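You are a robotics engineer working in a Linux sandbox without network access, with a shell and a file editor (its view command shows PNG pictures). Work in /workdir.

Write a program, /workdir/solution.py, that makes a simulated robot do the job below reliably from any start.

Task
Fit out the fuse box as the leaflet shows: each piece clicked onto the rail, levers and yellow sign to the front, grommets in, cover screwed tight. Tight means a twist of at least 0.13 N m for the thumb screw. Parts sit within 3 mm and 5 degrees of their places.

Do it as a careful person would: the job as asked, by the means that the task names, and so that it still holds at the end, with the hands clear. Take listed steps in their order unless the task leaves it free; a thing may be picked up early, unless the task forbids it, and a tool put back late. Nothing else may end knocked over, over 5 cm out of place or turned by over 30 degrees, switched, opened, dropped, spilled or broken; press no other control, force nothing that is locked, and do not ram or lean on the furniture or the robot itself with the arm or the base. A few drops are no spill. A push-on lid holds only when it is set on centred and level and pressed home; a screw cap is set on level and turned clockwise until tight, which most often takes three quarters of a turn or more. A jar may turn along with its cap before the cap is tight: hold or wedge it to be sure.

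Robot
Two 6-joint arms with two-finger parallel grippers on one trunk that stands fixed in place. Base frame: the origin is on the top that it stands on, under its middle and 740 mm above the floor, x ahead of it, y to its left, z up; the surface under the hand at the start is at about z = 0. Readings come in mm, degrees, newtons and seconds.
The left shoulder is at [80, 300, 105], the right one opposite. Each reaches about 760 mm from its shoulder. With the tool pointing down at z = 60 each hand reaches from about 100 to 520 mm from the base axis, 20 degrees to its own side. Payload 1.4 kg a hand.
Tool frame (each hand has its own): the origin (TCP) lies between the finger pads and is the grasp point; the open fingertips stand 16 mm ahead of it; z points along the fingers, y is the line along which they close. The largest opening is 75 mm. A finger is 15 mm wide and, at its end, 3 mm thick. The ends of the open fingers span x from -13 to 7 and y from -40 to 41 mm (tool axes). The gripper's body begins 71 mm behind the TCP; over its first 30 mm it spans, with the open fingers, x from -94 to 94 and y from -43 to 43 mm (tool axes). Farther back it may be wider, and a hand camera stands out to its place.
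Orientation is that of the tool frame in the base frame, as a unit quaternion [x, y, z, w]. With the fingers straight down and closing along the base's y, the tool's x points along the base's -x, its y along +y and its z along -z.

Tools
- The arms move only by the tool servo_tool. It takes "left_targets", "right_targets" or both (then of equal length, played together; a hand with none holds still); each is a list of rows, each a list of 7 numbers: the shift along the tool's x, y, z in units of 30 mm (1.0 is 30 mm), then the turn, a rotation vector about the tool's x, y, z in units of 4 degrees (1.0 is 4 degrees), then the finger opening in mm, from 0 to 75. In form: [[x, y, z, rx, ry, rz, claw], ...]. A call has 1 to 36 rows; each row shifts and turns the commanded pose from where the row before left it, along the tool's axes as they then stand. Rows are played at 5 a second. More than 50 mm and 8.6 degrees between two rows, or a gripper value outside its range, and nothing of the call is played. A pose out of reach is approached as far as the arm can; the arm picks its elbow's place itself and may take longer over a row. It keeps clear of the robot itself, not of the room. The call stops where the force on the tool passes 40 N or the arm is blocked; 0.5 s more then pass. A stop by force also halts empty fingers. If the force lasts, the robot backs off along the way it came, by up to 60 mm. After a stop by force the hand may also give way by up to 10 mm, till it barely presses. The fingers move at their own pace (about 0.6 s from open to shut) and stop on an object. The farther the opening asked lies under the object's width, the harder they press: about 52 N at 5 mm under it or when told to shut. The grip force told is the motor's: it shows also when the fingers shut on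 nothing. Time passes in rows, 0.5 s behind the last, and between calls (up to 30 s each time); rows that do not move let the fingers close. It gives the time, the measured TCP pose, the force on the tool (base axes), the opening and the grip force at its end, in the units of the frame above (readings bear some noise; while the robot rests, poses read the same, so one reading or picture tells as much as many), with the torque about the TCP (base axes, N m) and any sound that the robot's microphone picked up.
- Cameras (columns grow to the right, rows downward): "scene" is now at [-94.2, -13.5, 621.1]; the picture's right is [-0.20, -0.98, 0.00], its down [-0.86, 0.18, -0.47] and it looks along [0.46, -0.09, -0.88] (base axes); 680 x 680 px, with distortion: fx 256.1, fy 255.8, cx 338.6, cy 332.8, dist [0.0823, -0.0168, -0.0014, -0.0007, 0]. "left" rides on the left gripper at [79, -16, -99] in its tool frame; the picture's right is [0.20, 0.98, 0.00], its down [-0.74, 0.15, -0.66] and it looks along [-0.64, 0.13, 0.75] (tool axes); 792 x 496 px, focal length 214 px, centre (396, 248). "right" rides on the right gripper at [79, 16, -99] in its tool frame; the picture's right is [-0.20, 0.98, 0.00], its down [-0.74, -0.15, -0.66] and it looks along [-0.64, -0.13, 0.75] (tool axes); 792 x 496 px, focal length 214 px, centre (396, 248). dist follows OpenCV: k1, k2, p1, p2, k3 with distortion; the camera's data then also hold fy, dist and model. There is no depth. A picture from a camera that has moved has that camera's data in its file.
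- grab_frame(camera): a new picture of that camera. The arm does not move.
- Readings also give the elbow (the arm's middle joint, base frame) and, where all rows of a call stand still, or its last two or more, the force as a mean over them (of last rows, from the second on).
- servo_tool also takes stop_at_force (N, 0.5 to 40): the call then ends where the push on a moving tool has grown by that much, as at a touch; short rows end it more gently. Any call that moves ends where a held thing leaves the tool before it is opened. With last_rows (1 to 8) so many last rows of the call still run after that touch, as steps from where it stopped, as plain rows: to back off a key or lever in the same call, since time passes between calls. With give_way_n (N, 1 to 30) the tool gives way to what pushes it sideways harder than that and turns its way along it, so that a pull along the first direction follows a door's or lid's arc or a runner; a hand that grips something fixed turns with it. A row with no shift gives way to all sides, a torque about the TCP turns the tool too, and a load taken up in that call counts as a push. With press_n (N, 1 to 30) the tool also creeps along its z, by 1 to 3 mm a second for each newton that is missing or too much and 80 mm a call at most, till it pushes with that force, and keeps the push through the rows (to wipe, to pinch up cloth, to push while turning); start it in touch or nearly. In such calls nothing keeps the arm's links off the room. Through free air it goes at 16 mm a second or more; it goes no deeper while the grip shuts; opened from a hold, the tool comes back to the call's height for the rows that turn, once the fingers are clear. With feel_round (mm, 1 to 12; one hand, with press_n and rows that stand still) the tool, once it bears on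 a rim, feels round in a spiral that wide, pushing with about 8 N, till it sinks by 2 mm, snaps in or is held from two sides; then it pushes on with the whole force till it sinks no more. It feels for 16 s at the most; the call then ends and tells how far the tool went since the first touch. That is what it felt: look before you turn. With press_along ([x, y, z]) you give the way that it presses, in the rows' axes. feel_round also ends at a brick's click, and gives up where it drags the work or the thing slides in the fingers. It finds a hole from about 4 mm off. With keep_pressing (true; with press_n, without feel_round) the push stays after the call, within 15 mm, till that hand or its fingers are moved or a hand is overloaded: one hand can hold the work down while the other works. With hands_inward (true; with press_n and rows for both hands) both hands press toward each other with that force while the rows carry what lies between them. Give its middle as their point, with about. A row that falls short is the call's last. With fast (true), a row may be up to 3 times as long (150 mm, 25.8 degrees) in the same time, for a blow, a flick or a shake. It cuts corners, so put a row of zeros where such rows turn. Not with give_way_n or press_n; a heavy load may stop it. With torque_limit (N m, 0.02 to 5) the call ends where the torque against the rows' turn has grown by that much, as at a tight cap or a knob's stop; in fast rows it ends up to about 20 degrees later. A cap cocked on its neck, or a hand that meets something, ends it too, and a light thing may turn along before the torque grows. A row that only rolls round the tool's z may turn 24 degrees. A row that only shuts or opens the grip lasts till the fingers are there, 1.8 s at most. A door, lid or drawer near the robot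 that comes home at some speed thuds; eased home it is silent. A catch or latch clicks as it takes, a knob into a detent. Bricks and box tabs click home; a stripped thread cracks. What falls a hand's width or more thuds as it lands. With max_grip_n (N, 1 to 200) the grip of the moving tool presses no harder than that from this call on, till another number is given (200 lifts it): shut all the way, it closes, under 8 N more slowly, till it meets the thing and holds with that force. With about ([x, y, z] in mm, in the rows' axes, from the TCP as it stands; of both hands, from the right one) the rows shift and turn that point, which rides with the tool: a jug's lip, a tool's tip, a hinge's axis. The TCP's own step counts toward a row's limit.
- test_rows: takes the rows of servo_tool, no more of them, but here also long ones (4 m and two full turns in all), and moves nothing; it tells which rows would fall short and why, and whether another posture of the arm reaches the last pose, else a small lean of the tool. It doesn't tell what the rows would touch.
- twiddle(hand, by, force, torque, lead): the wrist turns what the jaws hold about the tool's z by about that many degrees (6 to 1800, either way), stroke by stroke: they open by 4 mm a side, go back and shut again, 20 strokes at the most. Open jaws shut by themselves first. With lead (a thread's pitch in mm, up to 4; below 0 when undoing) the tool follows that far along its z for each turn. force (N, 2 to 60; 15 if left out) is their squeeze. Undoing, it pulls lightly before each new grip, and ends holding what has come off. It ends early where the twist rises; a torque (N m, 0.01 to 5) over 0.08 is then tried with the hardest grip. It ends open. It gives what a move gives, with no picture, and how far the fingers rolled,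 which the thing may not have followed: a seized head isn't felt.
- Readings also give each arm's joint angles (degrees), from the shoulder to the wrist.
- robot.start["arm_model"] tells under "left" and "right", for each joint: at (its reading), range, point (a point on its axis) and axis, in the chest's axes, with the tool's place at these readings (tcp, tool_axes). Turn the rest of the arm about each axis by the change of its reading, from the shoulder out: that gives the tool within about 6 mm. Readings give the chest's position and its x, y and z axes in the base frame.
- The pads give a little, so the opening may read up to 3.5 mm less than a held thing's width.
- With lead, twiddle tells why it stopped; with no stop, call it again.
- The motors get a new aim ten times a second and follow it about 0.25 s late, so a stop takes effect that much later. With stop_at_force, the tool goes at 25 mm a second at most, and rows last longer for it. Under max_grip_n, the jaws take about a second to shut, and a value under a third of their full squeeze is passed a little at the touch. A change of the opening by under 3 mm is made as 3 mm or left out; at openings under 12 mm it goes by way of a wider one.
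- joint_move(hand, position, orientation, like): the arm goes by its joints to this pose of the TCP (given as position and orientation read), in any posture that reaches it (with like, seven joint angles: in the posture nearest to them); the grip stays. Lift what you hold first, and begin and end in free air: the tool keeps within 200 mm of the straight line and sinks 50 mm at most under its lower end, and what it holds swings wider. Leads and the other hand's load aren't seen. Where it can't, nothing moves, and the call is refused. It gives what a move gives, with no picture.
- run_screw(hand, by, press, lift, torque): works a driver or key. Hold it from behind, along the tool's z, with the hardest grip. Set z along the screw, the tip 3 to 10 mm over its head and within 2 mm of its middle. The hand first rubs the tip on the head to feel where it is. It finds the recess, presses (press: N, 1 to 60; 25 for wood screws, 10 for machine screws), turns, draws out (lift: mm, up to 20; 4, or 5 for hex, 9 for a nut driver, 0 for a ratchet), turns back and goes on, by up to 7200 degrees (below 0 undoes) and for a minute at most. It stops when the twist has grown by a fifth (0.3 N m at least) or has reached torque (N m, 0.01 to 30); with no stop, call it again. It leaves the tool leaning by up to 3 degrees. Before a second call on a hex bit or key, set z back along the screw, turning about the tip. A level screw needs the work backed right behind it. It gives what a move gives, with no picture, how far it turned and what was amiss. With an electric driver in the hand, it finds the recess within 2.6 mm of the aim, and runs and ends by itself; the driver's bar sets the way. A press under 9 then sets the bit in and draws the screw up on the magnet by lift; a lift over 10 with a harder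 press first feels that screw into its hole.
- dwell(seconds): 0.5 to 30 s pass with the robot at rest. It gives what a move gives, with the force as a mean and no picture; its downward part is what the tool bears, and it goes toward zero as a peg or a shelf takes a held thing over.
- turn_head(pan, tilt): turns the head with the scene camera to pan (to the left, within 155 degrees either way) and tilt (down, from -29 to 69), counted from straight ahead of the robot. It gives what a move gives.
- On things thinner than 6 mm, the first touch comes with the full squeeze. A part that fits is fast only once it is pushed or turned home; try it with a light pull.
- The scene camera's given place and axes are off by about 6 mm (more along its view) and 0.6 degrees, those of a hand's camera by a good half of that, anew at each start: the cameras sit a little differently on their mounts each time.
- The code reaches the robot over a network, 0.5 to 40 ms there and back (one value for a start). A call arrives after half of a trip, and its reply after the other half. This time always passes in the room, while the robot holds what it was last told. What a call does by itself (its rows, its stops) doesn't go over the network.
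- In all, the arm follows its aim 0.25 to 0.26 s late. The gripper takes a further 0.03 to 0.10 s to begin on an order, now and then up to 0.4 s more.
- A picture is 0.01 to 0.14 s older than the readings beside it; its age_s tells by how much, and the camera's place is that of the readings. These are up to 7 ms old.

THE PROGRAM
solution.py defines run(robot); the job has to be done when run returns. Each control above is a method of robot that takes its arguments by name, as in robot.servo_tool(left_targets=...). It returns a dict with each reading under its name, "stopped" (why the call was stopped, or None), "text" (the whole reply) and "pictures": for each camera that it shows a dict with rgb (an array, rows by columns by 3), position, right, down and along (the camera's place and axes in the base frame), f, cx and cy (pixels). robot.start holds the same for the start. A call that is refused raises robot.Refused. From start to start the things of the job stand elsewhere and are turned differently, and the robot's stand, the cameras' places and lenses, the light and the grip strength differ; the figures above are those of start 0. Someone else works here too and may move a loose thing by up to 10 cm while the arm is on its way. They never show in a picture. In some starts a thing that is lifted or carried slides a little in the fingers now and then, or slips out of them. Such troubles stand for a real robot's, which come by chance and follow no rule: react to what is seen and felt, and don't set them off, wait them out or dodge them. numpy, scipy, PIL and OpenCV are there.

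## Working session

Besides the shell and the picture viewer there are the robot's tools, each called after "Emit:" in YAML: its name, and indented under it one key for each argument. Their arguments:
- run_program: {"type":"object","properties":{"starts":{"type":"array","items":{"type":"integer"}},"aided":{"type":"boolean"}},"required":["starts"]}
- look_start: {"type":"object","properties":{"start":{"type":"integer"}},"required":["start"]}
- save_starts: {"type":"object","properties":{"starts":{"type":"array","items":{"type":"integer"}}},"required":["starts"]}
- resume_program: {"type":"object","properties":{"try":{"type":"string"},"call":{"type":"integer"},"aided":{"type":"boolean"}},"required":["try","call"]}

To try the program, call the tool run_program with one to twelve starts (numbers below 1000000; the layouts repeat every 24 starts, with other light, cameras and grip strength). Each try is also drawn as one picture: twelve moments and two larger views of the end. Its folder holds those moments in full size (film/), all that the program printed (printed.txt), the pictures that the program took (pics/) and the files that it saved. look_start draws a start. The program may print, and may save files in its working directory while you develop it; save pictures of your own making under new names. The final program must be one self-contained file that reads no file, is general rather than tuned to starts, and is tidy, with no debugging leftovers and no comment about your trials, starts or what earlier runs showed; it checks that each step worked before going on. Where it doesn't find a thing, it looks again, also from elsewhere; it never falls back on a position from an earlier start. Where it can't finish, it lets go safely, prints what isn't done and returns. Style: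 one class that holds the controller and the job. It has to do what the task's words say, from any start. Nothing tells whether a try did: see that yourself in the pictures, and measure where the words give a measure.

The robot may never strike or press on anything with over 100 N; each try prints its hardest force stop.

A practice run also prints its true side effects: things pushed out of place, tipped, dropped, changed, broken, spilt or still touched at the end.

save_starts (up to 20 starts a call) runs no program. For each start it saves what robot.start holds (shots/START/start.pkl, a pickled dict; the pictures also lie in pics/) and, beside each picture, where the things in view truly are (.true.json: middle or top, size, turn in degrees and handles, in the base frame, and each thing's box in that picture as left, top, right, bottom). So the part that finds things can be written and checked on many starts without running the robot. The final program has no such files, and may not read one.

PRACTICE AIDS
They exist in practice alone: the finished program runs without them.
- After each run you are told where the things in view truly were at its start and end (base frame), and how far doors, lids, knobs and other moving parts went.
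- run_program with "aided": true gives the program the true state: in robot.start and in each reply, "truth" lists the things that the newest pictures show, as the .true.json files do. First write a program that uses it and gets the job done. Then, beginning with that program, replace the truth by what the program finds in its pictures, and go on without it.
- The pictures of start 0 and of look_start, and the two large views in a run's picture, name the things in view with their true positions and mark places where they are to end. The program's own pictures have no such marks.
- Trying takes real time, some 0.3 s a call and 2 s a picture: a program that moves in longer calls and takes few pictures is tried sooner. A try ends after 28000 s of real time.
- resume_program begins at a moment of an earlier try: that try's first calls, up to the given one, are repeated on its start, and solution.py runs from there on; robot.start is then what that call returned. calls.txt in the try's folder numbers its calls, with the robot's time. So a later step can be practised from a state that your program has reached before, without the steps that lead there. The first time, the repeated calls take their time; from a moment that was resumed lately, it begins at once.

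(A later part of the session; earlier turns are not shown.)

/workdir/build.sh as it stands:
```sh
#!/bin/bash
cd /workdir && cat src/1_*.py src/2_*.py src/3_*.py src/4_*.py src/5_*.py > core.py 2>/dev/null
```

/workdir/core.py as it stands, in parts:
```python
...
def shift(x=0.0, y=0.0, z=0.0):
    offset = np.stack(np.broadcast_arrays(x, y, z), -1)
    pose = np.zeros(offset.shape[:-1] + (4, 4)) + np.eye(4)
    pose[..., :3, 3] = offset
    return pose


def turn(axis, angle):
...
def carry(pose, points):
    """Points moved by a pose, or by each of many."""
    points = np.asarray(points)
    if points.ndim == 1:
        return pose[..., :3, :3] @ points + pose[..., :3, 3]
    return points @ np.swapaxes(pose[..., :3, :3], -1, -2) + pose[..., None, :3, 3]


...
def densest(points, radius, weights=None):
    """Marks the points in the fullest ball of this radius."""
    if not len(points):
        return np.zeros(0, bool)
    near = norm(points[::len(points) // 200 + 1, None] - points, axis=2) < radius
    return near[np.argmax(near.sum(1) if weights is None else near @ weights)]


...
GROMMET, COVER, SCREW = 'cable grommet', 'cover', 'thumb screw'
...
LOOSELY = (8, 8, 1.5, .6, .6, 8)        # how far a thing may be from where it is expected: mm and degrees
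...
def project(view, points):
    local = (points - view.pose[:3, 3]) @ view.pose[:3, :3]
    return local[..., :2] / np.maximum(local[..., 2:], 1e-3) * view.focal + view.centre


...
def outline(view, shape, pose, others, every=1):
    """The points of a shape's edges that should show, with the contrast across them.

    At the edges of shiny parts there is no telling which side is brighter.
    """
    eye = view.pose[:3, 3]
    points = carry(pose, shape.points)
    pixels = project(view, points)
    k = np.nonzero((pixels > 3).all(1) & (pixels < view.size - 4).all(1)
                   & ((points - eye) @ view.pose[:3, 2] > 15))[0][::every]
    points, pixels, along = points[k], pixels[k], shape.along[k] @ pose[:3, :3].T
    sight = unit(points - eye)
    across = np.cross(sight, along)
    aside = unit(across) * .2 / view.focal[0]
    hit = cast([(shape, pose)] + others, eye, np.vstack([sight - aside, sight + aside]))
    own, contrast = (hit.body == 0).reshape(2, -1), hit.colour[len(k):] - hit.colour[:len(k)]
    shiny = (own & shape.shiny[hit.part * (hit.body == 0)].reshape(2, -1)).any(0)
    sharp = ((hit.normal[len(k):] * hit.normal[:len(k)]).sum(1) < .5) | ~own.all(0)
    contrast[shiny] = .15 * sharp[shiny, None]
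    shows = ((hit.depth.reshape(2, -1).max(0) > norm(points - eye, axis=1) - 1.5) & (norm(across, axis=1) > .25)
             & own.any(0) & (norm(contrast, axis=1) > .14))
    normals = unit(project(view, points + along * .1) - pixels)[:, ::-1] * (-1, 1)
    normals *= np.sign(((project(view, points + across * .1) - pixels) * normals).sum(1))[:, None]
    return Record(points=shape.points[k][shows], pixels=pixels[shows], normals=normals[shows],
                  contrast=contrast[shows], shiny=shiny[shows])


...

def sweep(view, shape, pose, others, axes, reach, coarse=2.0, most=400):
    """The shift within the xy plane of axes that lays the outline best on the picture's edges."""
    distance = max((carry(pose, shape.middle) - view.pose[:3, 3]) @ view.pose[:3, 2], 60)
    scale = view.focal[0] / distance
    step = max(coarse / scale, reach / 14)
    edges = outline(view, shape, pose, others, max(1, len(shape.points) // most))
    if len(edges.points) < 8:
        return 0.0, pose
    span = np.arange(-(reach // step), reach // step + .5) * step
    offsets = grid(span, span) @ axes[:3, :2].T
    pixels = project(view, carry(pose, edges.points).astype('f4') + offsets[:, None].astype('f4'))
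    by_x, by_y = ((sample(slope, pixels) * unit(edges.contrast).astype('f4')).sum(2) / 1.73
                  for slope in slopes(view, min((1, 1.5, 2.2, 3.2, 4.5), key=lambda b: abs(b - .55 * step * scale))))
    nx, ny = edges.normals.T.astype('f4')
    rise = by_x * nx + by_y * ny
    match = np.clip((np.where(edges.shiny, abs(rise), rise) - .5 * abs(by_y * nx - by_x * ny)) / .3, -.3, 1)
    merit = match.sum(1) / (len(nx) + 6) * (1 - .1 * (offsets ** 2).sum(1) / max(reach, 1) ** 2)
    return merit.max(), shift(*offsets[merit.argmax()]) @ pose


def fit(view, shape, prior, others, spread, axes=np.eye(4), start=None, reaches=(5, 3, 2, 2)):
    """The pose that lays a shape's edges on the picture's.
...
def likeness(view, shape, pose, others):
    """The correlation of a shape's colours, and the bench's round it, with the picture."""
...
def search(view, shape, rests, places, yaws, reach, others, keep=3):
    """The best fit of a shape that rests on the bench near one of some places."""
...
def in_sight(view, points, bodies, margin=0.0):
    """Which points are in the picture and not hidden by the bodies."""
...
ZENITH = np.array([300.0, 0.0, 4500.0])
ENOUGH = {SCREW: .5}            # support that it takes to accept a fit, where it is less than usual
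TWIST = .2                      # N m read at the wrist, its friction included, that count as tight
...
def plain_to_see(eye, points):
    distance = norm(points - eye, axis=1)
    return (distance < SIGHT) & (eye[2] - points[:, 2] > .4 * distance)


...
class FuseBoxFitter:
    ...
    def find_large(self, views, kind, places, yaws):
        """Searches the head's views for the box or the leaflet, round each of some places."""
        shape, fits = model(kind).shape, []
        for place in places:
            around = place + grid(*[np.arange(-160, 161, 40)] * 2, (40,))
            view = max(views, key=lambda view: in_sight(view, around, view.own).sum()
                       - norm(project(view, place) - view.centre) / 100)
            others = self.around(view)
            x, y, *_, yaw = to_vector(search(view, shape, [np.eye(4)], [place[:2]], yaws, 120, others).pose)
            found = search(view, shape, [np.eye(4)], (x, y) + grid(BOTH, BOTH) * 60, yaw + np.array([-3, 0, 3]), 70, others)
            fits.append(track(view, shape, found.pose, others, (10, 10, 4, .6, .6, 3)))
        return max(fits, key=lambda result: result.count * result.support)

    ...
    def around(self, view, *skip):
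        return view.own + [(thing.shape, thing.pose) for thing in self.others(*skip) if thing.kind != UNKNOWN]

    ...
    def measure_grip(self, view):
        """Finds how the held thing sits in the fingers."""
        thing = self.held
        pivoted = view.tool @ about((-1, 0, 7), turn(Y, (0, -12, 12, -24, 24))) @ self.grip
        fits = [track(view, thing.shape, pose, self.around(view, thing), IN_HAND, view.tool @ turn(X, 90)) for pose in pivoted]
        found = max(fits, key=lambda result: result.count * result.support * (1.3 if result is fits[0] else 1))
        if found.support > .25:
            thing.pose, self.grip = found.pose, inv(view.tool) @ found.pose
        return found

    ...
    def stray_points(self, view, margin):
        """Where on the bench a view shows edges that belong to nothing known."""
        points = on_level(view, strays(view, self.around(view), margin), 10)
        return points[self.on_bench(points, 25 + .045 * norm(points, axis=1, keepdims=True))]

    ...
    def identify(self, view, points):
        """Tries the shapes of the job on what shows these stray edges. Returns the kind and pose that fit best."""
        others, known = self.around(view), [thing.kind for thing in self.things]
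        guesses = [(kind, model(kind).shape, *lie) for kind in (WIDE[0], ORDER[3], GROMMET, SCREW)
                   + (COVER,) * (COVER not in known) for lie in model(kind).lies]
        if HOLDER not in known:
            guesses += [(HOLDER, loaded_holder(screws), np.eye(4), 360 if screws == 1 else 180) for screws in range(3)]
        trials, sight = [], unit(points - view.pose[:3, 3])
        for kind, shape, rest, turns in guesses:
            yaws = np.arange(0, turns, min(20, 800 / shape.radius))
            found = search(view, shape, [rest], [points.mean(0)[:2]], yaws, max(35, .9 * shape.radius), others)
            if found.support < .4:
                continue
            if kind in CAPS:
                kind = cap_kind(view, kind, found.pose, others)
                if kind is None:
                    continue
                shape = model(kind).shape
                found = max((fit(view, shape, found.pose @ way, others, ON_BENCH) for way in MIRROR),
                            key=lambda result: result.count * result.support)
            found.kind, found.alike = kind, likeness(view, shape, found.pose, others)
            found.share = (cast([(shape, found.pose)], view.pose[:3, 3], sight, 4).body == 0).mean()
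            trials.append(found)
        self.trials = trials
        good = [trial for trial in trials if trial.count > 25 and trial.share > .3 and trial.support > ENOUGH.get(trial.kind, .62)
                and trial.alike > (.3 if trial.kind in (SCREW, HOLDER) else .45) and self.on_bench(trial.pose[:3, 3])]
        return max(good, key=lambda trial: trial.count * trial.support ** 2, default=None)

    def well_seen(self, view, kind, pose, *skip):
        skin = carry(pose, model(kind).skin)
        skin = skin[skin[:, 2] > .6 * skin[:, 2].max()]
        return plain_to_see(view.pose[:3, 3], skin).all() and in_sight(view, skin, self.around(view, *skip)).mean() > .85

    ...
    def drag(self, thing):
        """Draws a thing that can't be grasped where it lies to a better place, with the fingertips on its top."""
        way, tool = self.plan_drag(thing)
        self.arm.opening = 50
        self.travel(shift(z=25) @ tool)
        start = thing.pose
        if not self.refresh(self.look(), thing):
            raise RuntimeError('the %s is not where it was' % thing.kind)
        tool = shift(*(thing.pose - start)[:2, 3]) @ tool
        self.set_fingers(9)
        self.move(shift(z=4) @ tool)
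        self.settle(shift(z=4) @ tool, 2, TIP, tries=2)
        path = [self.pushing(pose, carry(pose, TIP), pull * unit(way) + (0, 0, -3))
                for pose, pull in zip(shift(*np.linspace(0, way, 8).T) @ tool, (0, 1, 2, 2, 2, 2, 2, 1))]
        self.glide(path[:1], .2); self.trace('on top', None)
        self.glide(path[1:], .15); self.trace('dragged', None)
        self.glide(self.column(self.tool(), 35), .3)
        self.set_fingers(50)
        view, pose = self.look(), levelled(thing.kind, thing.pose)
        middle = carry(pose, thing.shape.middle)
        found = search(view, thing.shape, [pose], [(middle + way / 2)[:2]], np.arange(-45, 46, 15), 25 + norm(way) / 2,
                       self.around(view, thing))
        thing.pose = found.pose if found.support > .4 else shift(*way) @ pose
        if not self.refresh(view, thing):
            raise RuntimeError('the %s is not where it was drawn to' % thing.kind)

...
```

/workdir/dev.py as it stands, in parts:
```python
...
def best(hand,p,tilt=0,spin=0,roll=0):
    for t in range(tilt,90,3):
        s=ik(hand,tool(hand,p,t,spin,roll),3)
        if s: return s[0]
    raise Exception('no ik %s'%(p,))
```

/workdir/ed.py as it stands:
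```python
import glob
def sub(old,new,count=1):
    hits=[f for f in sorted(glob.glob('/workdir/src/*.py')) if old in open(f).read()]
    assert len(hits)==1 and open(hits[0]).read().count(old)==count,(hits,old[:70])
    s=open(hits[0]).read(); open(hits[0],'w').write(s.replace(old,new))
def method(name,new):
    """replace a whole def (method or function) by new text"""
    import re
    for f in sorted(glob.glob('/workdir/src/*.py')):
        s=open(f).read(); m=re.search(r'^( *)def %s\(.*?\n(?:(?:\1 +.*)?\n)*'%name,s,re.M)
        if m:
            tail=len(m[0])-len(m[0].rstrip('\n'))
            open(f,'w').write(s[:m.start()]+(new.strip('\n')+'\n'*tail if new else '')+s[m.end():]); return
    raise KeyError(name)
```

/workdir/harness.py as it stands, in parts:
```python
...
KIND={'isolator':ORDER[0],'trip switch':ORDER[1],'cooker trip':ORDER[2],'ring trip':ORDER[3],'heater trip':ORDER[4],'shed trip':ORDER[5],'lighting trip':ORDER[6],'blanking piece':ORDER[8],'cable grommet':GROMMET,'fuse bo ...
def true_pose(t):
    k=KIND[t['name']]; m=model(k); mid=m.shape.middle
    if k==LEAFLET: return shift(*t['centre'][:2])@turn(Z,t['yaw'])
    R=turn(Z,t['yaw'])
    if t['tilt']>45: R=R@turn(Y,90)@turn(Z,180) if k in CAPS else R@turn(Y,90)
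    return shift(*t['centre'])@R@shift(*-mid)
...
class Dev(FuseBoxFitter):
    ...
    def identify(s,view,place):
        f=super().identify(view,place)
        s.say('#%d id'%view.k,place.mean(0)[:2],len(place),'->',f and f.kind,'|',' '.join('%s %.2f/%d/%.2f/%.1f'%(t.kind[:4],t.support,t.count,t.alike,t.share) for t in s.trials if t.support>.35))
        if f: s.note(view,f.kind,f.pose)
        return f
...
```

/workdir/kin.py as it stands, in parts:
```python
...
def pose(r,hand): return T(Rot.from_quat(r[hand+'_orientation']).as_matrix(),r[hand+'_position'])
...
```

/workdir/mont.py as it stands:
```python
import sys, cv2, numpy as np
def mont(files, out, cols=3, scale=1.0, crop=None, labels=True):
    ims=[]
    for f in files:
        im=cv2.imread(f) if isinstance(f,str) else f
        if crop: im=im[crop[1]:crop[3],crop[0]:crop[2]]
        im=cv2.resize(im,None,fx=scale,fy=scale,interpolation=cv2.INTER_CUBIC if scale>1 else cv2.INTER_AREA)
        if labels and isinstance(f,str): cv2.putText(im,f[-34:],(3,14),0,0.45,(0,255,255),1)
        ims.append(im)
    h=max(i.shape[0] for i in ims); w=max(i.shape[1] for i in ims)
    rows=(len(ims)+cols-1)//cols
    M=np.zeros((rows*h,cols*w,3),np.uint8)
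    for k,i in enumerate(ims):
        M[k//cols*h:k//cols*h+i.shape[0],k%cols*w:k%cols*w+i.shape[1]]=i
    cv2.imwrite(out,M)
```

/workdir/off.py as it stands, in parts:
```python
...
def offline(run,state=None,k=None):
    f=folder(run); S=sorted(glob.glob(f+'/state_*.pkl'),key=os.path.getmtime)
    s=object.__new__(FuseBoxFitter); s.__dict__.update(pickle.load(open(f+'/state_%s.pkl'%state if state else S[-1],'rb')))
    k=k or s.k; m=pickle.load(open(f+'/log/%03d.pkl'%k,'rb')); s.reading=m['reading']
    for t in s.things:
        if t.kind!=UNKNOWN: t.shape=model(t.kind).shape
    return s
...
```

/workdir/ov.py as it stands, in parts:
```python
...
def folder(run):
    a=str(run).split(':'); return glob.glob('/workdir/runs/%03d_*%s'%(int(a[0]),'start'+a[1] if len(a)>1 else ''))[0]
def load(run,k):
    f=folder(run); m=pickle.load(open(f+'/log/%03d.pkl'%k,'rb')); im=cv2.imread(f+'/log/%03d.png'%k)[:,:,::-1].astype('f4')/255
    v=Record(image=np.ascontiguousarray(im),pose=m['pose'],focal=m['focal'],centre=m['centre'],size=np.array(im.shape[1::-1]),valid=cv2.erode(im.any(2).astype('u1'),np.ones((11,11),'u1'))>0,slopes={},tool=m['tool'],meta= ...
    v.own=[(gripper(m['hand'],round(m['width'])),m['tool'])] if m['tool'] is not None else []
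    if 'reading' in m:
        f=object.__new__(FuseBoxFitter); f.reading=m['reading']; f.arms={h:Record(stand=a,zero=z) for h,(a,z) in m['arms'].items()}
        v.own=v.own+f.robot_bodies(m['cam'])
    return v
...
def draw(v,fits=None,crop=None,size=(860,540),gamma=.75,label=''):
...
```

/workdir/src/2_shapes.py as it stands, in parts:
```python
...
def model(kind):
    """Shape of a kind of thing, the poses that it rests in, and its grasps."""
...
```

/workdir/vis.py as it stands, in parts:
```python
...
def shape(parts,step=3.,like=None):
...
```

```bash
cd /workdir && cat > e1.py <<'E'
from ed import *
sub('''key=lambda result: result.count * result.support * (1.3 if result is fits[0] else 1))
        if found.support > .25:''','''key=lambda result: result.count ** .25 * result.support * (1.3 if result is fits[0] else 1))
        if found.support > .4:''')
E
python e1.py; ./build.sh; grep -h " grip " runs/03[45]_*/log.txt | grep -v "w 1[78]" | awk '{w=int($NF/4)*4; b=($5<.3)?"a":($5<.4)?"b":($5<.55)?"c":"d"; n[w" "b]++} END{for(k in n) printf "%s:%d ",k,n[k]}' | tr ' ' '_' | sed 's/_\([0-9]*_[a-d]\)/ \1/g' | tr ' ' '\n' | sort -n | tr '\n' ' '
cat > t_id.py <<'E'
"""python t_id.py NAME part : identify true things in logged views"""
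from harness import *
from ov import load,bodies,folder
from off import offline
name,part=sys.argv[1],int(sys.argv[2]); most=int(sys.argv[3]) if len(sys.argv)>3 else 6; lying=len(sys.argv)>4
runs=['35:%d'%n for n in (20,4,13,12,10,5,6,19,15,2)]+['34:3','34:7','34:13','34:12']
out=[]
for run in runs[part::2]:
    try: s=offline(run,'stock')
    except Exception: continue
    C=[]
    for p in sorted(glob.glob(folder(run)+'/log/*.pkl')):
        m=pickle.load(open(p,'rb')); k=int(p[-7:-4])
        if m['cam']=='scene' or not m['truth'] or m['held'] or k<17: continue
        C+=[(k,t) for t in m['truth'] if re.search(name,t['name']) and t['centre'][2]<40 and (t['tilt']>45 or not lying) and plain_to_see(m['pose'][:3,3],np.array([t['centre']]))[0] and norm(np.array(t['centre'])-s.box.pose[:3,3])>110]
    n=0
    for j in np.random.default_rng(0).permutation(len(C)):
        k,t=C[j]; v=load(run,k); kind=KIND[t['name']]; c=np.array(t['centre']); P=true_pose(t)
        s.things=[Record(kind=a,pose=p,shape=model(a).shape,seated=b) for a,p,b in v.meta['things'] if not(a==kind and norm(carry(p,model(a).shape.middle)-c)<45)]
        if not s.well_seen(v,kind,P): continue
        pts=s.stray_points(v,5); pts=pts[norm((pts-c)[:,:2],axis=1)<70]; pts=pts[densest(pts,35)]
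        if len(pts)<12: out.append('%s#%d few'%(run,k)); continue
        f=s.identify(v,pts); best=[x for x in s.trials if x.kind==kind]; best=max(best,key=lambda x:x.count*x.support**2,default=None)
        ok=f is not None and f.kind==kind and norm(carry(f.pose,model(kind).shape.middle)-c)<18
        if ok:
            if kind==SCREW: ok=f.pose[:3,2]@(turn(Z,t['yaw'])[:3,0])*SGN>.95 if (SGN:=globals().setdefault('SG',np.sign(f.pose[:3,2]@(turn(Z,t['yaw'])[:3,0])))) else 0
            elif kind==GROMMET: ok=abs(f.pose[:3,0]@P[:3,0])>.98 and f.pose[2,2]>.9
        out.append('%s#%d %s d%d %s'%(run,k,'ok' if ok else 'BAD(%s)'%(f and f.kind[:5]),norm(c-v.pose[:3,3]),best and '%.2f/%d/%.2f'%(best.support,best.count,best.alike)))
        n+=1
        if n>=most: break
print('; '.join(o for o in out if ' ok' not in o)); ok=[o.split()[-1] for o in out if ' ok' in o]; print(len(ok),'ok of',len(out),np.percentile([list(map(float,o.split('/'))) for o in ok],[0,10,50],axis=0).round(2).tolist())
E
(python t_id.py screw 0 14 l & python t_id.py screw 1 14 l; wait)
```

```text
12_a:1 12_b:10 12_c:69 12_d:38 28_d:2 32_d:1 40_b:1 40_c:1 40_d:22 44_b:3 44_c:17 44_d:273_ 35:4#113 BAD(thumb) d305 0.64/92/0.32; 35:4#111 BAD(None) d183 None; 35:4#112 BAD(None) d183 None; 35:12#175 BAD(thumb) d342 0.63/88/0.64; 35:12#143 BAD(None) d335 0.55/83/0.19; 35:12#144 BAD(None) d181 0.48/66/0.60; 35:12#185 BAD(thumb) d177 0.93/126/0.56; 35:12#21 BAD(screw) d242 None; 35:12#180 BAD(None) d180 0.60/79/-0.18; 35:12#172 BAD(thumb) d185 0.76/128/0.55; 35:12#22 BAD(cable) d273 0.67/91/0.06; 35:12#141 BAD(thumb) d158 0.59/65/0.73; 35:12#176 BAD(None) d294 0.50/84/0.23; 35:12#174 BAD(None) d225 None; 35:12#136 BAD(thumb) d154 0.65/60/0.49; 34:12#18 BAD(None) d361 0.54/80/-0.23
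14 ok of 30 [[0.63, 83.0, 0.5], [0.71, 94.3, 0.51], [0.74, 108.5, 0.6]]
35:20#177 BAD(thumb) d280 0.57/89/0.44; 35:20#176 BAD(None) d275 None; 35:20#172 BAD(None) d215 0.54/97/0.28; 35:20#25 BAD(None) d237 0.58/84/0.14; 35:20#182 BAD(None) d315 None; 35:20#182 BAD(None) d177 0.53/64/-0.01; 35:20#178 BAD(thumb) d175 0.64/80/0.57; 35:20#180 BAD(thumb) d169 0.77/96/0.40; 35:20#22 BAD(None) d289 0.42/84/0.23; 35:20#173 BAD(None) d228 0.52/73/0.04; 35:20#28 BAD(None) d204 None; 35:20#25 BAD(thumb) d337 0.57/91/0.42; 35:20#181 BAD(None) d177 0.56/76/0.28; 35:20#18 BAD(screw) d315 0.40/61/-0.04; 35:13#95 BAD(None) d168 0.44/55/0.39; 35:13#22 BAD(screw) d270 0.58/97/0.22; 35:13#92 BAD(thumb) d176 0.76/73/0.70; 35:13#103 BAD(thumb) d171 0.86/124/0.62; 35:13#91 BAD(None) d172 0.53/79/-0.17; 35:13#96 BAD(None) d171 0.48/69/-0.36; 35:13#93 BAD(None) d170 0.48/75/-0.17; 35:15#117 BAD(thumb) d187 0.73/104/0.61; 35:15#121 BAD(thumb) d173 0.79/119/0.55; 35:15#27 BAD(thumb) d221 0.71/100/0.62; 35:15#122 BAD(None) d161 None; 35:15#120 BAD(None) d161 0.53/49/-0.12; 35:15#125 BAD(thumb) d168 0.63/83/0.56; 35:15#18 BAD(screw) d380 0.57/85/0.12; 35:15#124 BAD(thumb) d156 0.74/118/0.68; 35:15#20 BAD(None) d264 0.44/81/-0.10; 34:13#115 BAD(None) d292 0.51/74/-0.48; 34:13#106 BAD(None) d255 0.58/67/-0.34; 34:13#111 BAD(None) d251 0.55/109/0.08; 34:13#105 BAD(None) d255 0.50/45/-0.51; 34:13#22 BAD(None) d265 0.41/76/0.16; 34:13#123 BAD(thumb) d259 0.66/94/0.59; 34:13#122 BAD(None) d257 0.53/100/0.07; 34:13#116 BAD(thumb) d251 0.75/88/0.56; 34:13#120 BAD(None) d290 None; 34:13#118 BAD(None) d267 0.50/95/0.04; 34:13#113 BAD(thumb) d262 0.60/90/0.33; 34:13#107 BAD(None) d325 0.55/120/0.16; 34:13#114 BAD(None) d283 0.55/110/0.07; 34:13#108 BAD(None) d238 0.59/82/0.18Traceback (most recent call last):
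  File "/workdir/t_id.py", line 31, in <module>
    print('; '.join(o for o in out if ' ok' not in o)); ok=[o.split()[-1] for o in out if ' ok' in o]; print(len(ok),'ok of',len(out),np.percentile([list(map(float,o.split('/'))) for o in ok],[0,10,50],axis=0).round(2).tolist())
                                                                                                                                      ~~~~~~~~~~~~~^^^^^^^^^^^^^^^^^^^^^^^^^^^^^^^^^^^^^^^^^^^^^^^^^^^^^^^^^^^^^^
    return _quantile_unchecked(
        a, q, axis, out, overwrite_input, method, keepdims, weights)
    return _ureduce(a,
                    func=_quantile_ureduce_func,
    ...<5 lines>...
                    overwrite_input=overwrite_input,
                    method=method)
    r = func(a, **kwargs)
    result = _quantile(arr,
                       quantiles=q,
    ...<2 lines>...
                       out=out,
                       weights=wgt)
    slices_having_nans = np.isnan(arr[-1, ...])
                                  ~~~^^^^^^^^^
IndexError: index -1 is out of bounds for axis 0 with size 0
```

```bash
cd /workdir && cat > t_s4.py <<'E'
from harness import *
from ov import load,draw,bodies
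from mont import mont
ims=[]
for a in '35:4#111 35:4#112 35:12#143 35:12#144 35:12#21 35:12#180 35:12#22 35:12#174 35:20#176 35:20#172 35:20#25 35:20#182 35:20#28 35:20#181 35:13#95 35:13#91 35:13#96 35:13#93 35:15#122 35:15#120 34:13#115 34:13#106 34:13#120 35:15#117'.split():
    run,k=a.split('#'); v=load(run,int(k)); T=[t for t in v.meta['truth'] if 'screw' in t['name'] and t['tilt']>45]
    t=min(T,key=lambda t:norm(t['centre']-v.pose[:3,3])); P=np.array(t['centre']); c=project(v,P).astype(int); h=int(38*214/((P-v.pose[:3,3])@v.pose[:3,2]))
    ims+=[draw(v,[],(max(c[0]-h,0),max(c[1]-h,0),c[0]+h,c[1]+h),(260,260),label=run)]
mont(ims,'v/a.png',6)
E
python t_s4.py
```

```text
Traceback (most recent call last):
  File "/workdir/t_s4.py", line 8, in <module>
    ims+=[draw(v,[],(max(c[0]-h,0),max(c[1]-h,0),c[0]+h,c[1]+h),(260,260),label=run)]
          ~~~~^^^^^^^^^^^^^^^^^^^^^^^^^^^^^^^^^^^^^^^^^^^^^^^^^^^^^^^^^^^^^^^^^^^^^^
  File "/workdir/ov.py", line 31, in draw
    z=(np.clip(cv2.resize(v.image[y0:y1,x0:x1,::-1],None,fx=s,fy=s,interpolation=cv2.INTER_CUBIC),0,1)**gamma*255).astype('u1')
               ~~~~~~~~~~^^^^^^^^^^^^^^^^^^^^^^^^^^^^^^^^^^^^^^^^^^^^^^^^^^^^^^^^^^^^^^^^^^^^^^^^
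cv2.error: OpenCV(4.12.0) /io/opencv/modules/imgproc/src/resize.cpp:4211: error: (-215:Assertion failed) inv_scale_x > 0 in function 'resize'
```

View /workdir/v/a.png

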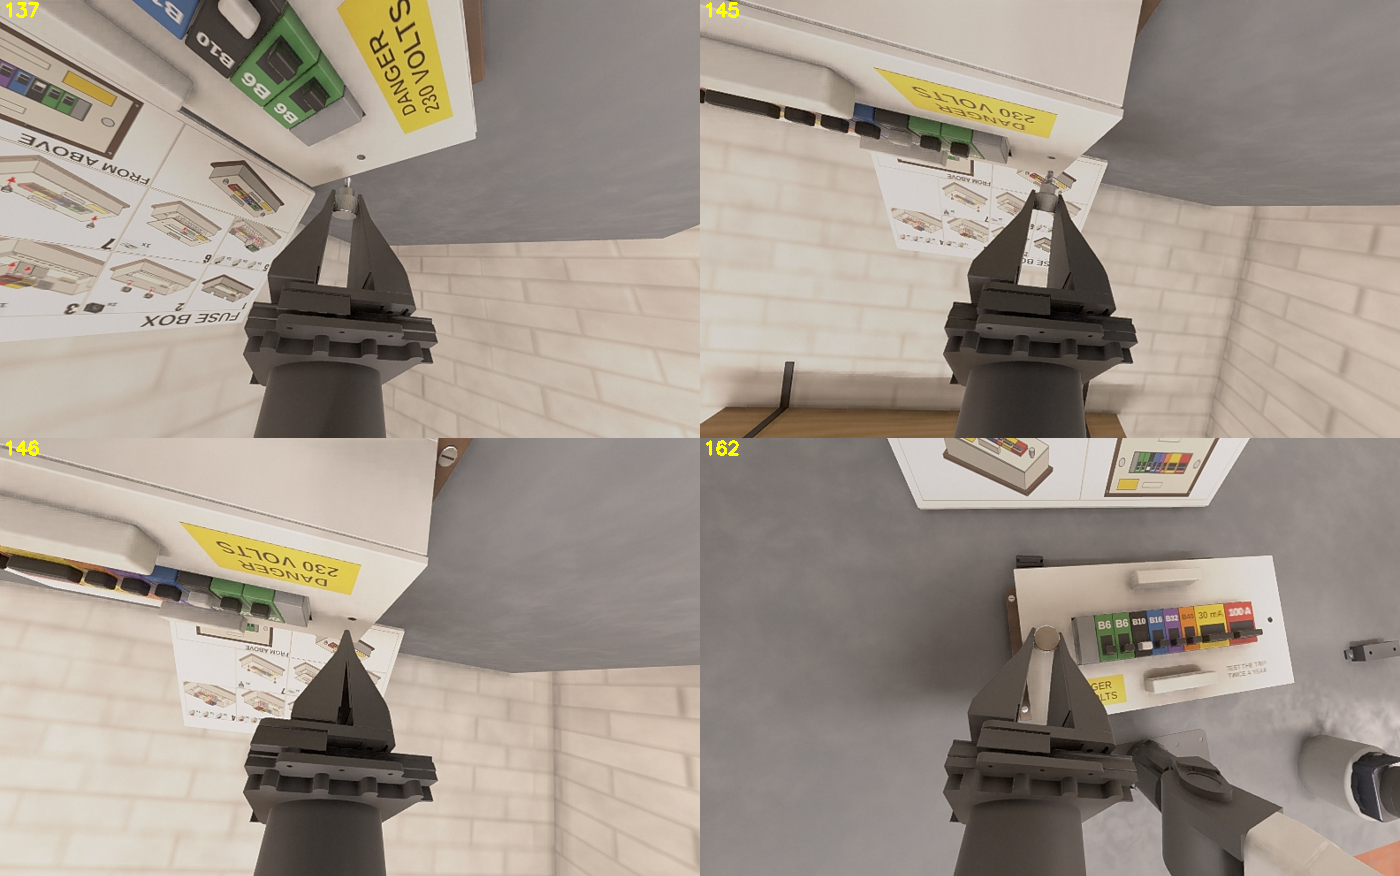

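```bash
cd /workdir && sed -i "s/T=\[t for t in v.meta\['truth'\] if 'screw' in t\['name'\] and t\['tilt'\]>45\]/T=[t for t in v.meta['truth'] if 'screw' in t['name'] and t['tilt']>45 and in_sight(v,np.array([t['centre']]),[])[0]]/" t_s4.py && python t_s4.py
```

```text
(no output)
```

View /workdir/v/a.png

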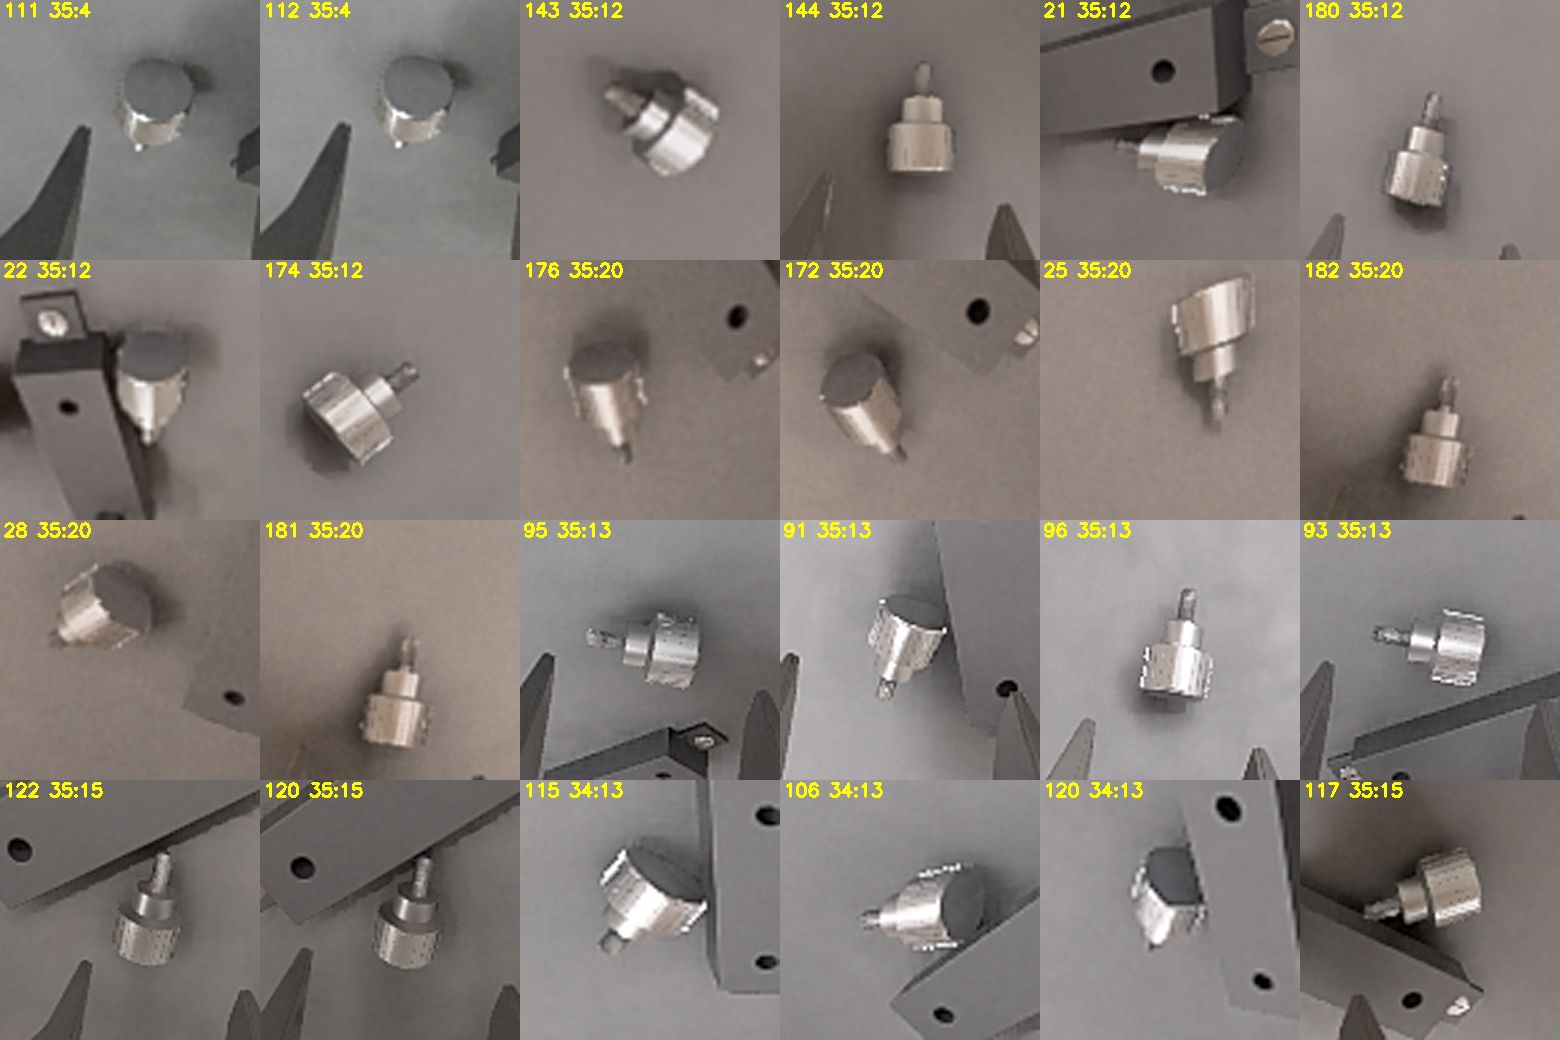

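```bash
cd /workdir && cat > e1.py <<'E'
from ed import *
sub('''    shiny = (own & shape.shiny[hit.part * (hit.body == 0)].reshape(2, -1)).any(0)
''','''    shiny = (own & shape.shiny[hit.part * (hit.body == 0)].reshape(2, -1)).any(0) & (pose[Z, 3] > 25)
''')
sub("At the edges of shiny parts there is no telling which side is brighter.","Off the bench there is no telling what a shiny part mirrors, and so which side of its edges is brighter.")
E
python e1.py; ./build.sh; cat > t_s5.py <<'E'
from harness import *
from ov import load,draw,bodies
from off import offline
from mont import mont
L='35:4#111 35:12#143 35:12#144 35:12#21 35:12#180 35:12#22 35:12#174 35:20#176 35:20#172 35:20#25 35:20#182 35:20#28 35:13#95 35:13#91 35:13#96 35:15#122 34:13#115 34:13#106'.split()
def case(a):
    run,k=a.split('#'); v=load(run,int(k)); T=[t for t in v.meta['truth'] if 'screw' in t['name'] and t['tilt']>45 and in_sight(v,np.array([t['centre']]),[])[0]]
    t=min(T,key=lambda t:norm(t['centre']-v.pose[:3,3])); P=np.array(t['centre']); s=offline(run,'stock')
    s.things=[Record(kind=a,pose=p,shape=model(a).shape,seated=b) for a,p,b in v.meta['things'] if not(a==SCREW and norm(carry(p,model(a).shape.middle)-P)<45)]
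    pts=s.stray_points(v,5); pts=pts[norm((pts-P)[:,:2],axis=1)<70]; pts=pts[densest(pts,35)]
    return run,v,s,P,pts
if __name__=='__main__':
  ims=[]
  for a in L:
    run,v,s,P,pts=case(a); c=project(v,P).astype(int); h=int(34*214/((P-v.pose[:3,3])@v.pose[:3,2]))
    f=s.identify(v,pts); b=max([x for x in s.trials if x.kind==SCREW],key=lambda x:x.count*x.support**2,default=None)
    ims+=[draw(v,[(SCREW,b.pose)] if b else [],(max(c[0]-h,0),max(c[1]-h,0),c[0]+h,c[1]+h),(260,260),label='%s %s'%(f and f.kind[:3],b and '%.2f %.2f'%(b.support,b.alike)))]
  mont(ims,'v/a.png',6)
E
python t_s5.py
```

```text
(no output)
```

View /workdir/v/a.png

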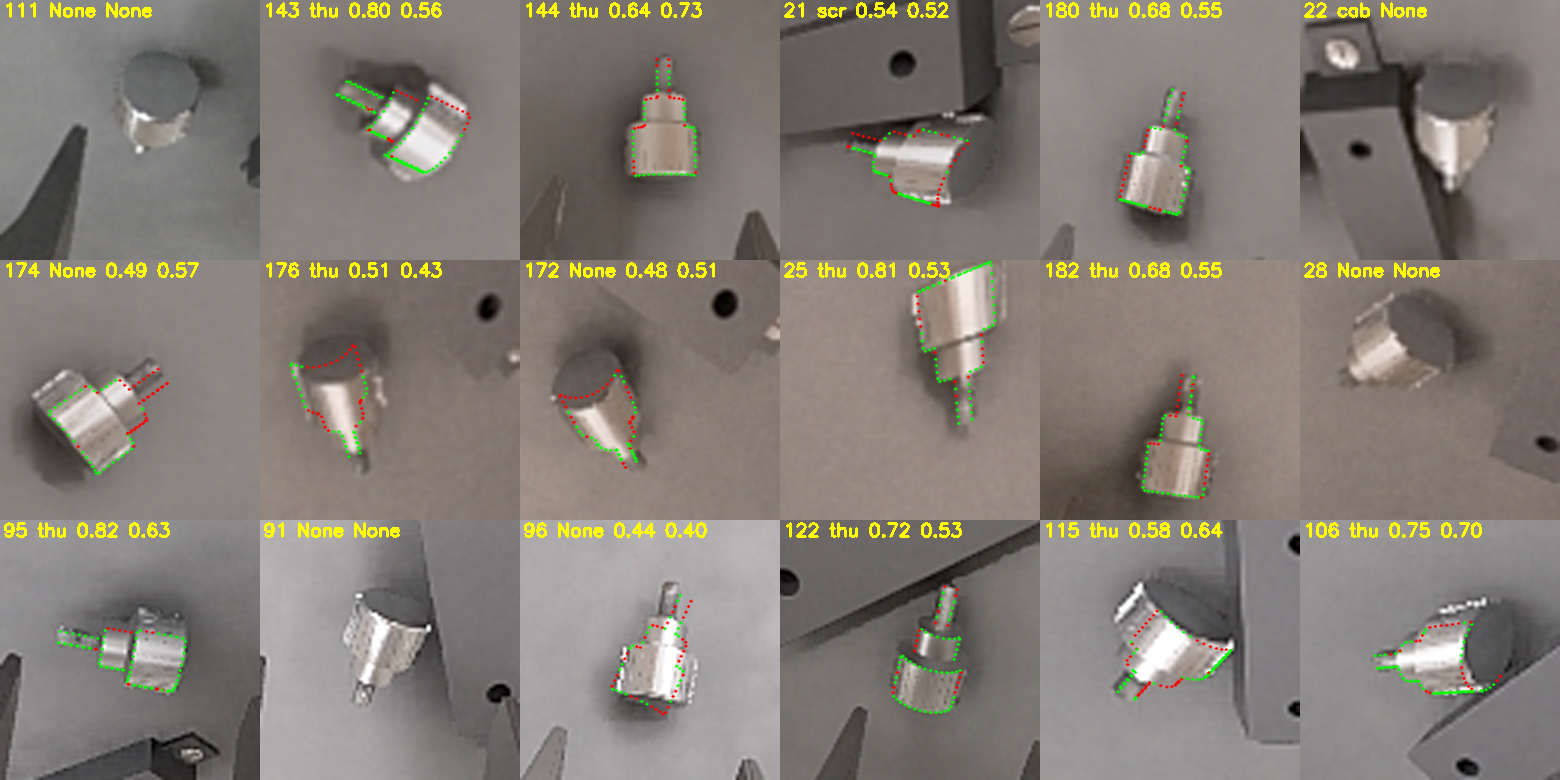

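```bash
cd /workdir && cat > e1.py <<'E'
from ed import *
sub('''    shiny = (own & shape.shiny[hit.part * (hit.body == 0)].reshape(2, -1)).any(0) & (pose[Z, 3] > 25)
    sharp = ((hit.normal[len(k):] * hit.normal[:len(k)]).sum(1) < .5) | ~own.all(0)
    contrast[shiny] = .15 * sharp[shiny, None]
''','''    shiny = (own & shape.shiny[hit.part * (hit.body == 0)].reshape(2, -1)).any(0)
    sharp = ((hit.normal[len(k):] * hit.normal[:len(k)]).sum(1) < .5) | ~own.all(0)
    contrast[shiny & ~sharp] = 0
    shiny &= sharp & ((pose[Z, 3] > 25) | (norm(contrast, axis=1) < .3))
    contrast[shiny] = .15
''')
E
python e1.py; ./build.sh; cat > t_s6.py <<'E'
from t_s5 import *
sh=model(SCREW).shape; rest=model(SCREW).rests[0]; ims=[]; t0=time.time()
for a in L:
    run,v,s,P,pts=case(a); c=project(v,P).astype(int); h=int(34*214/((P-v.pose[:3,3])@v.pose[:3,2])); o=s.around(v)
    tr=[sweep(v,sh,shift(*pts.mean(0)[:2])@turn(Z,yaw)@shift(*-carry(rest,sh.middle)[:2])@rest,o,np.eye(4),22,coarse=1.2,most=600) for yaw in np.arange(0,360,12)]
    tr.sort(key=lambda t:-t[0]); F=[fit(v,sh,p,o,LOOSELY,reaches=(4,3,2,2)) for _,p in tr[:8]]
    for f in F: f.alike=likeness(v,sh,f.pose,o)
    j=int(np.argmax([f.support+f.alike for f in F])); b=F[j]
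    ims+=[draw(v,[(SCREW,b.pose)],(max(c[0]-h,0),max(c[1]-h,0),c[0]+h,c[1]+h),(260,260),label='%d %.2f %.2f'%(j,b.support,b.alike))]
mont(ims,'v/a.png',6); print(time.time()-t0)
E
python t_s6.py
```

```text
18.392146587371826
```

View /workdir/v/a.png

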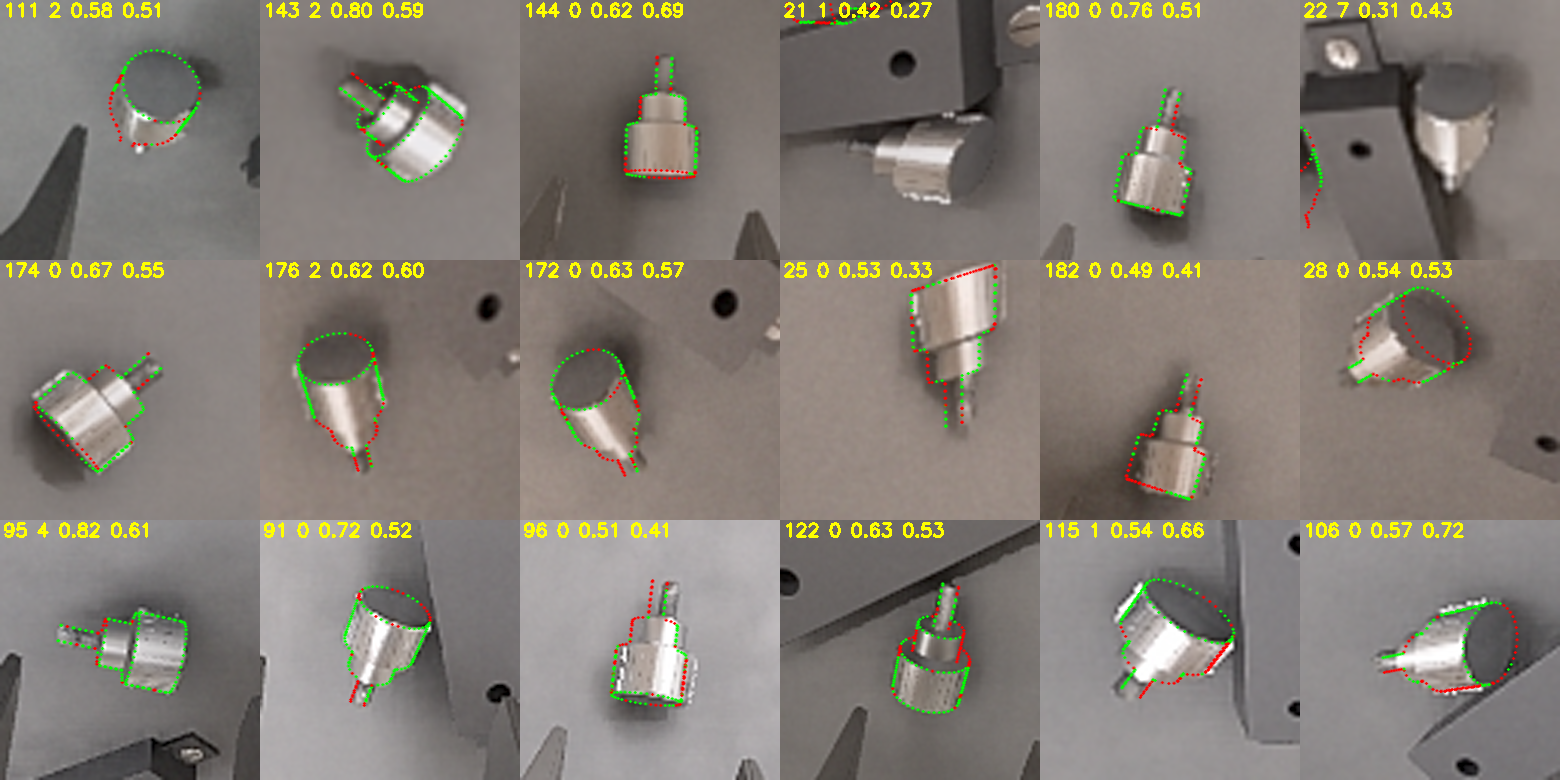

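```bash
cd /workdir && grep -o '"name": "thumb screw"[^}]*' shots/12/pics/000_*.true.json | tr -d '\n ' | cut -c1-300; python - <<'E'
import json,glob
print([ (t['size'],t['foot_top_z']) for f in glob.glob('shots/1[23]/pics/*.true.json') for t in json.load(open(f))['things'] if 'screw' in t['name']][:4])
E
cat > e1.py <<'E'
from ed import *
method('search','''
def search(view, shape, rest, places, yaws, reach, others):
    """The best fit of a shape that rests on the bench near one of some places.

    A small shape has few edges, so more starts are tried and its colours count too.
    """
    small, rest = shape.radius < 25, shift(*-carry(rest, shape.middle)[:2]) @ rest
    trials = sorted((sweep(view, shape, shift(*place) @ turn(Z, yaw) @ rest, others, np.eye(4), reach, 1.3 if small else 2)
                     for place in places for yaw in yaws), key=lambda trial: -trial[0])
    fits = [fit(view, shape, pose, others, LOOSELY, reaches=(7, 5, 3, 2, 2)[small:]) for _, pose in trials[:7 if small else 3]]
    return max(fits, key=lambda found: found.support + likeness(view, shape, found.pose, others) if small
               else found.count * found.support)
''')
sub('reach, coarse=2.0, most=400):','reach, coarse=2.0):')
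sub('len(shape.points) // most','len(shape.points) // 330')
sub('search(view, shape, [np.eye(4)], ','search(view, shape, np.eye(4), ',2)
sub('search(view, shape, [rest], [points.mean(0)[:2]], yaws, max(35, .9 * shape.radius), others)','search(view, shape, rest, [points.mean(0)[:2]], yaws, max(25, .9 * shape.radius), others)')
sub('yaws = np.arange(0, turns, min(20, 800 / shape.radius))','yaws = np.arange(0, turns, min(15, 800 / shape.radius))')
sub('search(view, thing.shape, [pose], ','search(view, thing.shape, pose, ')
sub('ENOUGH = {SCREW: .5} ','ENOUGH = {SCREW: .45}')
E
python e1.py; ./build.sh; python - <<'E'
s=open('/workdir/t_id.py').read()
import re
s=re.sub(r"if kind==SCREW: ok=.*\n","if kind==SCREW: ok=True\n",s)
s=s.replace("print('; '.join(o for o in out if ' ok' not in o))","print('; '.join(o for o in out if ' ok' not in o)[:900])")
open('/workdir/t_id.py','w').write(s)
E
time (for a in "screw 0 10 l" "grommet 0 5" "trip|isol|blank 0 6"; do python t_id.py $a; done > /tmp/a.txt & for a in "screw 1 10 l" "grommet 1 5" "trip|isol|blank 1 6"; do python t_id.py $a; done > /tmp/b.txt; wait); cat /tmp/a.txt /tmp/b.txt
```

```text
shots/12/pics/000_left.true.json:"name":"thumbscrew","centre":[194.0,-117.0,10.0],"size":[19.0,19.0,31.0],"yaw":78.0,"tilt":91,"foot_top_z":[0.0,19.0]shots/12/pics/000_left.true.json:"name":"thumbscrew","centre":[170.0,-167.0,19.0],"size":[19.0,19.0,31.0],"yaw":-90.0,"tilt":0,"foot_top_z":[3.0,34.0]
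[([19.0, 19.0, 31.0], [3.0, 34.0]), ([19.0, 19.0, 31.0], [0.0, 19.0]), ([19.0, 19.0, 31.0], [3.0, 34.0]), ([19.0, 19.0, 31.0], [0.0, 19.0])]Traceback (most recent call last):
  File "/workdir/t_id.py", line 23, in <module>
    f=s.identify(v,pts); best=[x for x in s.trials if x.kind==kind]; best=max(best,key=lambda x:x.count*x.support**2,default=None)
  File "/workdir/core.py", line 1366, in identify
    found = search(view, shape, rest, [points.mean(0)[:2]], yaws, max(25, .9 * shape.radius), others)
  File "/workdir/core.py", line 740, in search
    fits = [fit(view, shape, pose, others, LOOSELY, reaches=(7, 5, 3, 2, 2)[small:]) for _, pose in trials[:7 if small else 3]]
                                                            ~~~~~~~~~~~~~~~^^^^^^^^
TypeError: slice indices must be integers or None or have an __index__ method
Traceback (most recent call last):
  File "/workdir/t_id.py", line 23, in <module>
    f=s.identify(v,pts); best=[x for x in s.trials if x.kind==kind]; best=max(best,key=lambda x:x.count*x.support**2,default=None)
  File "/workdir/core.py", line 1366, in identify
    found = search(view, shape, rest, [points.mean(0)[:2]], yaws, max(25, .9 * shape.radius), others)
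  File "/workdir/core.py", line 740, in search
    fits = [fit(view, shape, pose, others, LOOSELY, reaches=(7, 5, 3, 2, 2)[small:]) for _, pose in trials[:7 if small else 3]]
                                                            ~~~~~~~~~~~~~~~^^^^^^^^
TypeError: slice indices must be integers or None or have an __index__ method
Traceback (most recent call last):
  File "/workdir/t_id.py", line 23, in <module>
    f=s.identify(v,pts); best=[x for x in s.trials if x.kind==kind]; best=max(best,key=lambda x:x.count*x.support**2,default=None)
  File "/workdir/core.py", line 1366, in identify
    found = search(view, shape, rest, [points.mean(0)[:2]], yaws, max(25, .9 * shape.radius), others)
  File "/workdir/core.py", line 740, in search
    fits = [fit(view, shape, pose, others, LOOSELY, reaches=(7, 5, 3, 2, 2)[small:]) for _, pose in trials[:7 if small else 3]]
                                                            ~~~~~~~~~~~~~~~^^^^^^^^
TypeError: slice indices must be integers or None or have an __index__ method
Traceback (most recent call last):
  File "/workdir/t_id.py", line 23, in <module>
    f=s.identify(v,pts); best=[x for x in s.trials if x.kind==kind]; best=max(best,key=lambda x:x.count*x.support**2,default=None)
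  File "/workdir/core.py", line 1366, in identify
    found = search(view, shape, rest, [points.mean(0)[:2]], yaws, max(25, .9 * shape.radius), others)
  File "/workdir/core.py", line 740, in search
    fits = [fit(view, shape, pose, others, LOOSELY, reaches=(7, 5, 3, 2, 2)[small:]) for _, pose in trials[:7 if small else 3]]
                                                            ~~~~~~~~~~~~~~~^^^^^^^^
TypeError: slice indices must be integers or None or have an __index__ method
Traceback (most recent call last):
  File "/workdir/t_id.py", line 23, in <module>
    f=s.identify(v,pts); best=[x for x in s.trials if x.kind==kind]; best=max(best,key=lambda x:x.count*x.support**2,default=None)
  File "/workdir/core.py", line 1366, in identify
    found = search(view, shape, rest, [points.mean(0)[:2]], yaws, max(25, .9 * shape.radius), others)
  File "/workdir/core.py", line 740, in search
    fits = [fit(view, shape, pose, others, LOOSELY, reaches=(7, 5, 3, 2, 2)[small:]) for _, pose in trials[:7 if small else 3]]
                                                            ~~~~~~~~~~~~~~~^^^^^^^^
TypeError: slice indices must be integers or None or have an __index__ method
Traceback (most recent call last):
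  File "/workdir/t_id.py", line 23, in <module>
    f=s.identify(v,pts); best=[x for x in s.trials if x.kind==kind]; best=max(best,key=lambda x:x.count*x.support**2,default=None)
  File "/workdir/core.py", line 1366, in identify
    found = search(view, shape, rest, [points.mean(0)[:2]], yaws, max(25, .9 * shape.radius), others)
  File "/workdir/core.py", line 740, in search
    fits = [fit(view, shape, pose, others, LOOSELY, reaches=(7, 5, 3, 2, 2)[small:]) for _, pose in trials[:7 if small else 3]]
                                                            ~~~~~~~~~~~~~~~^^^^^^^^
TypeError: slice indices must be integers or None or have an __index__ method

real	0m7.186s
user	0m7.620s
sys	0m0.675s
```

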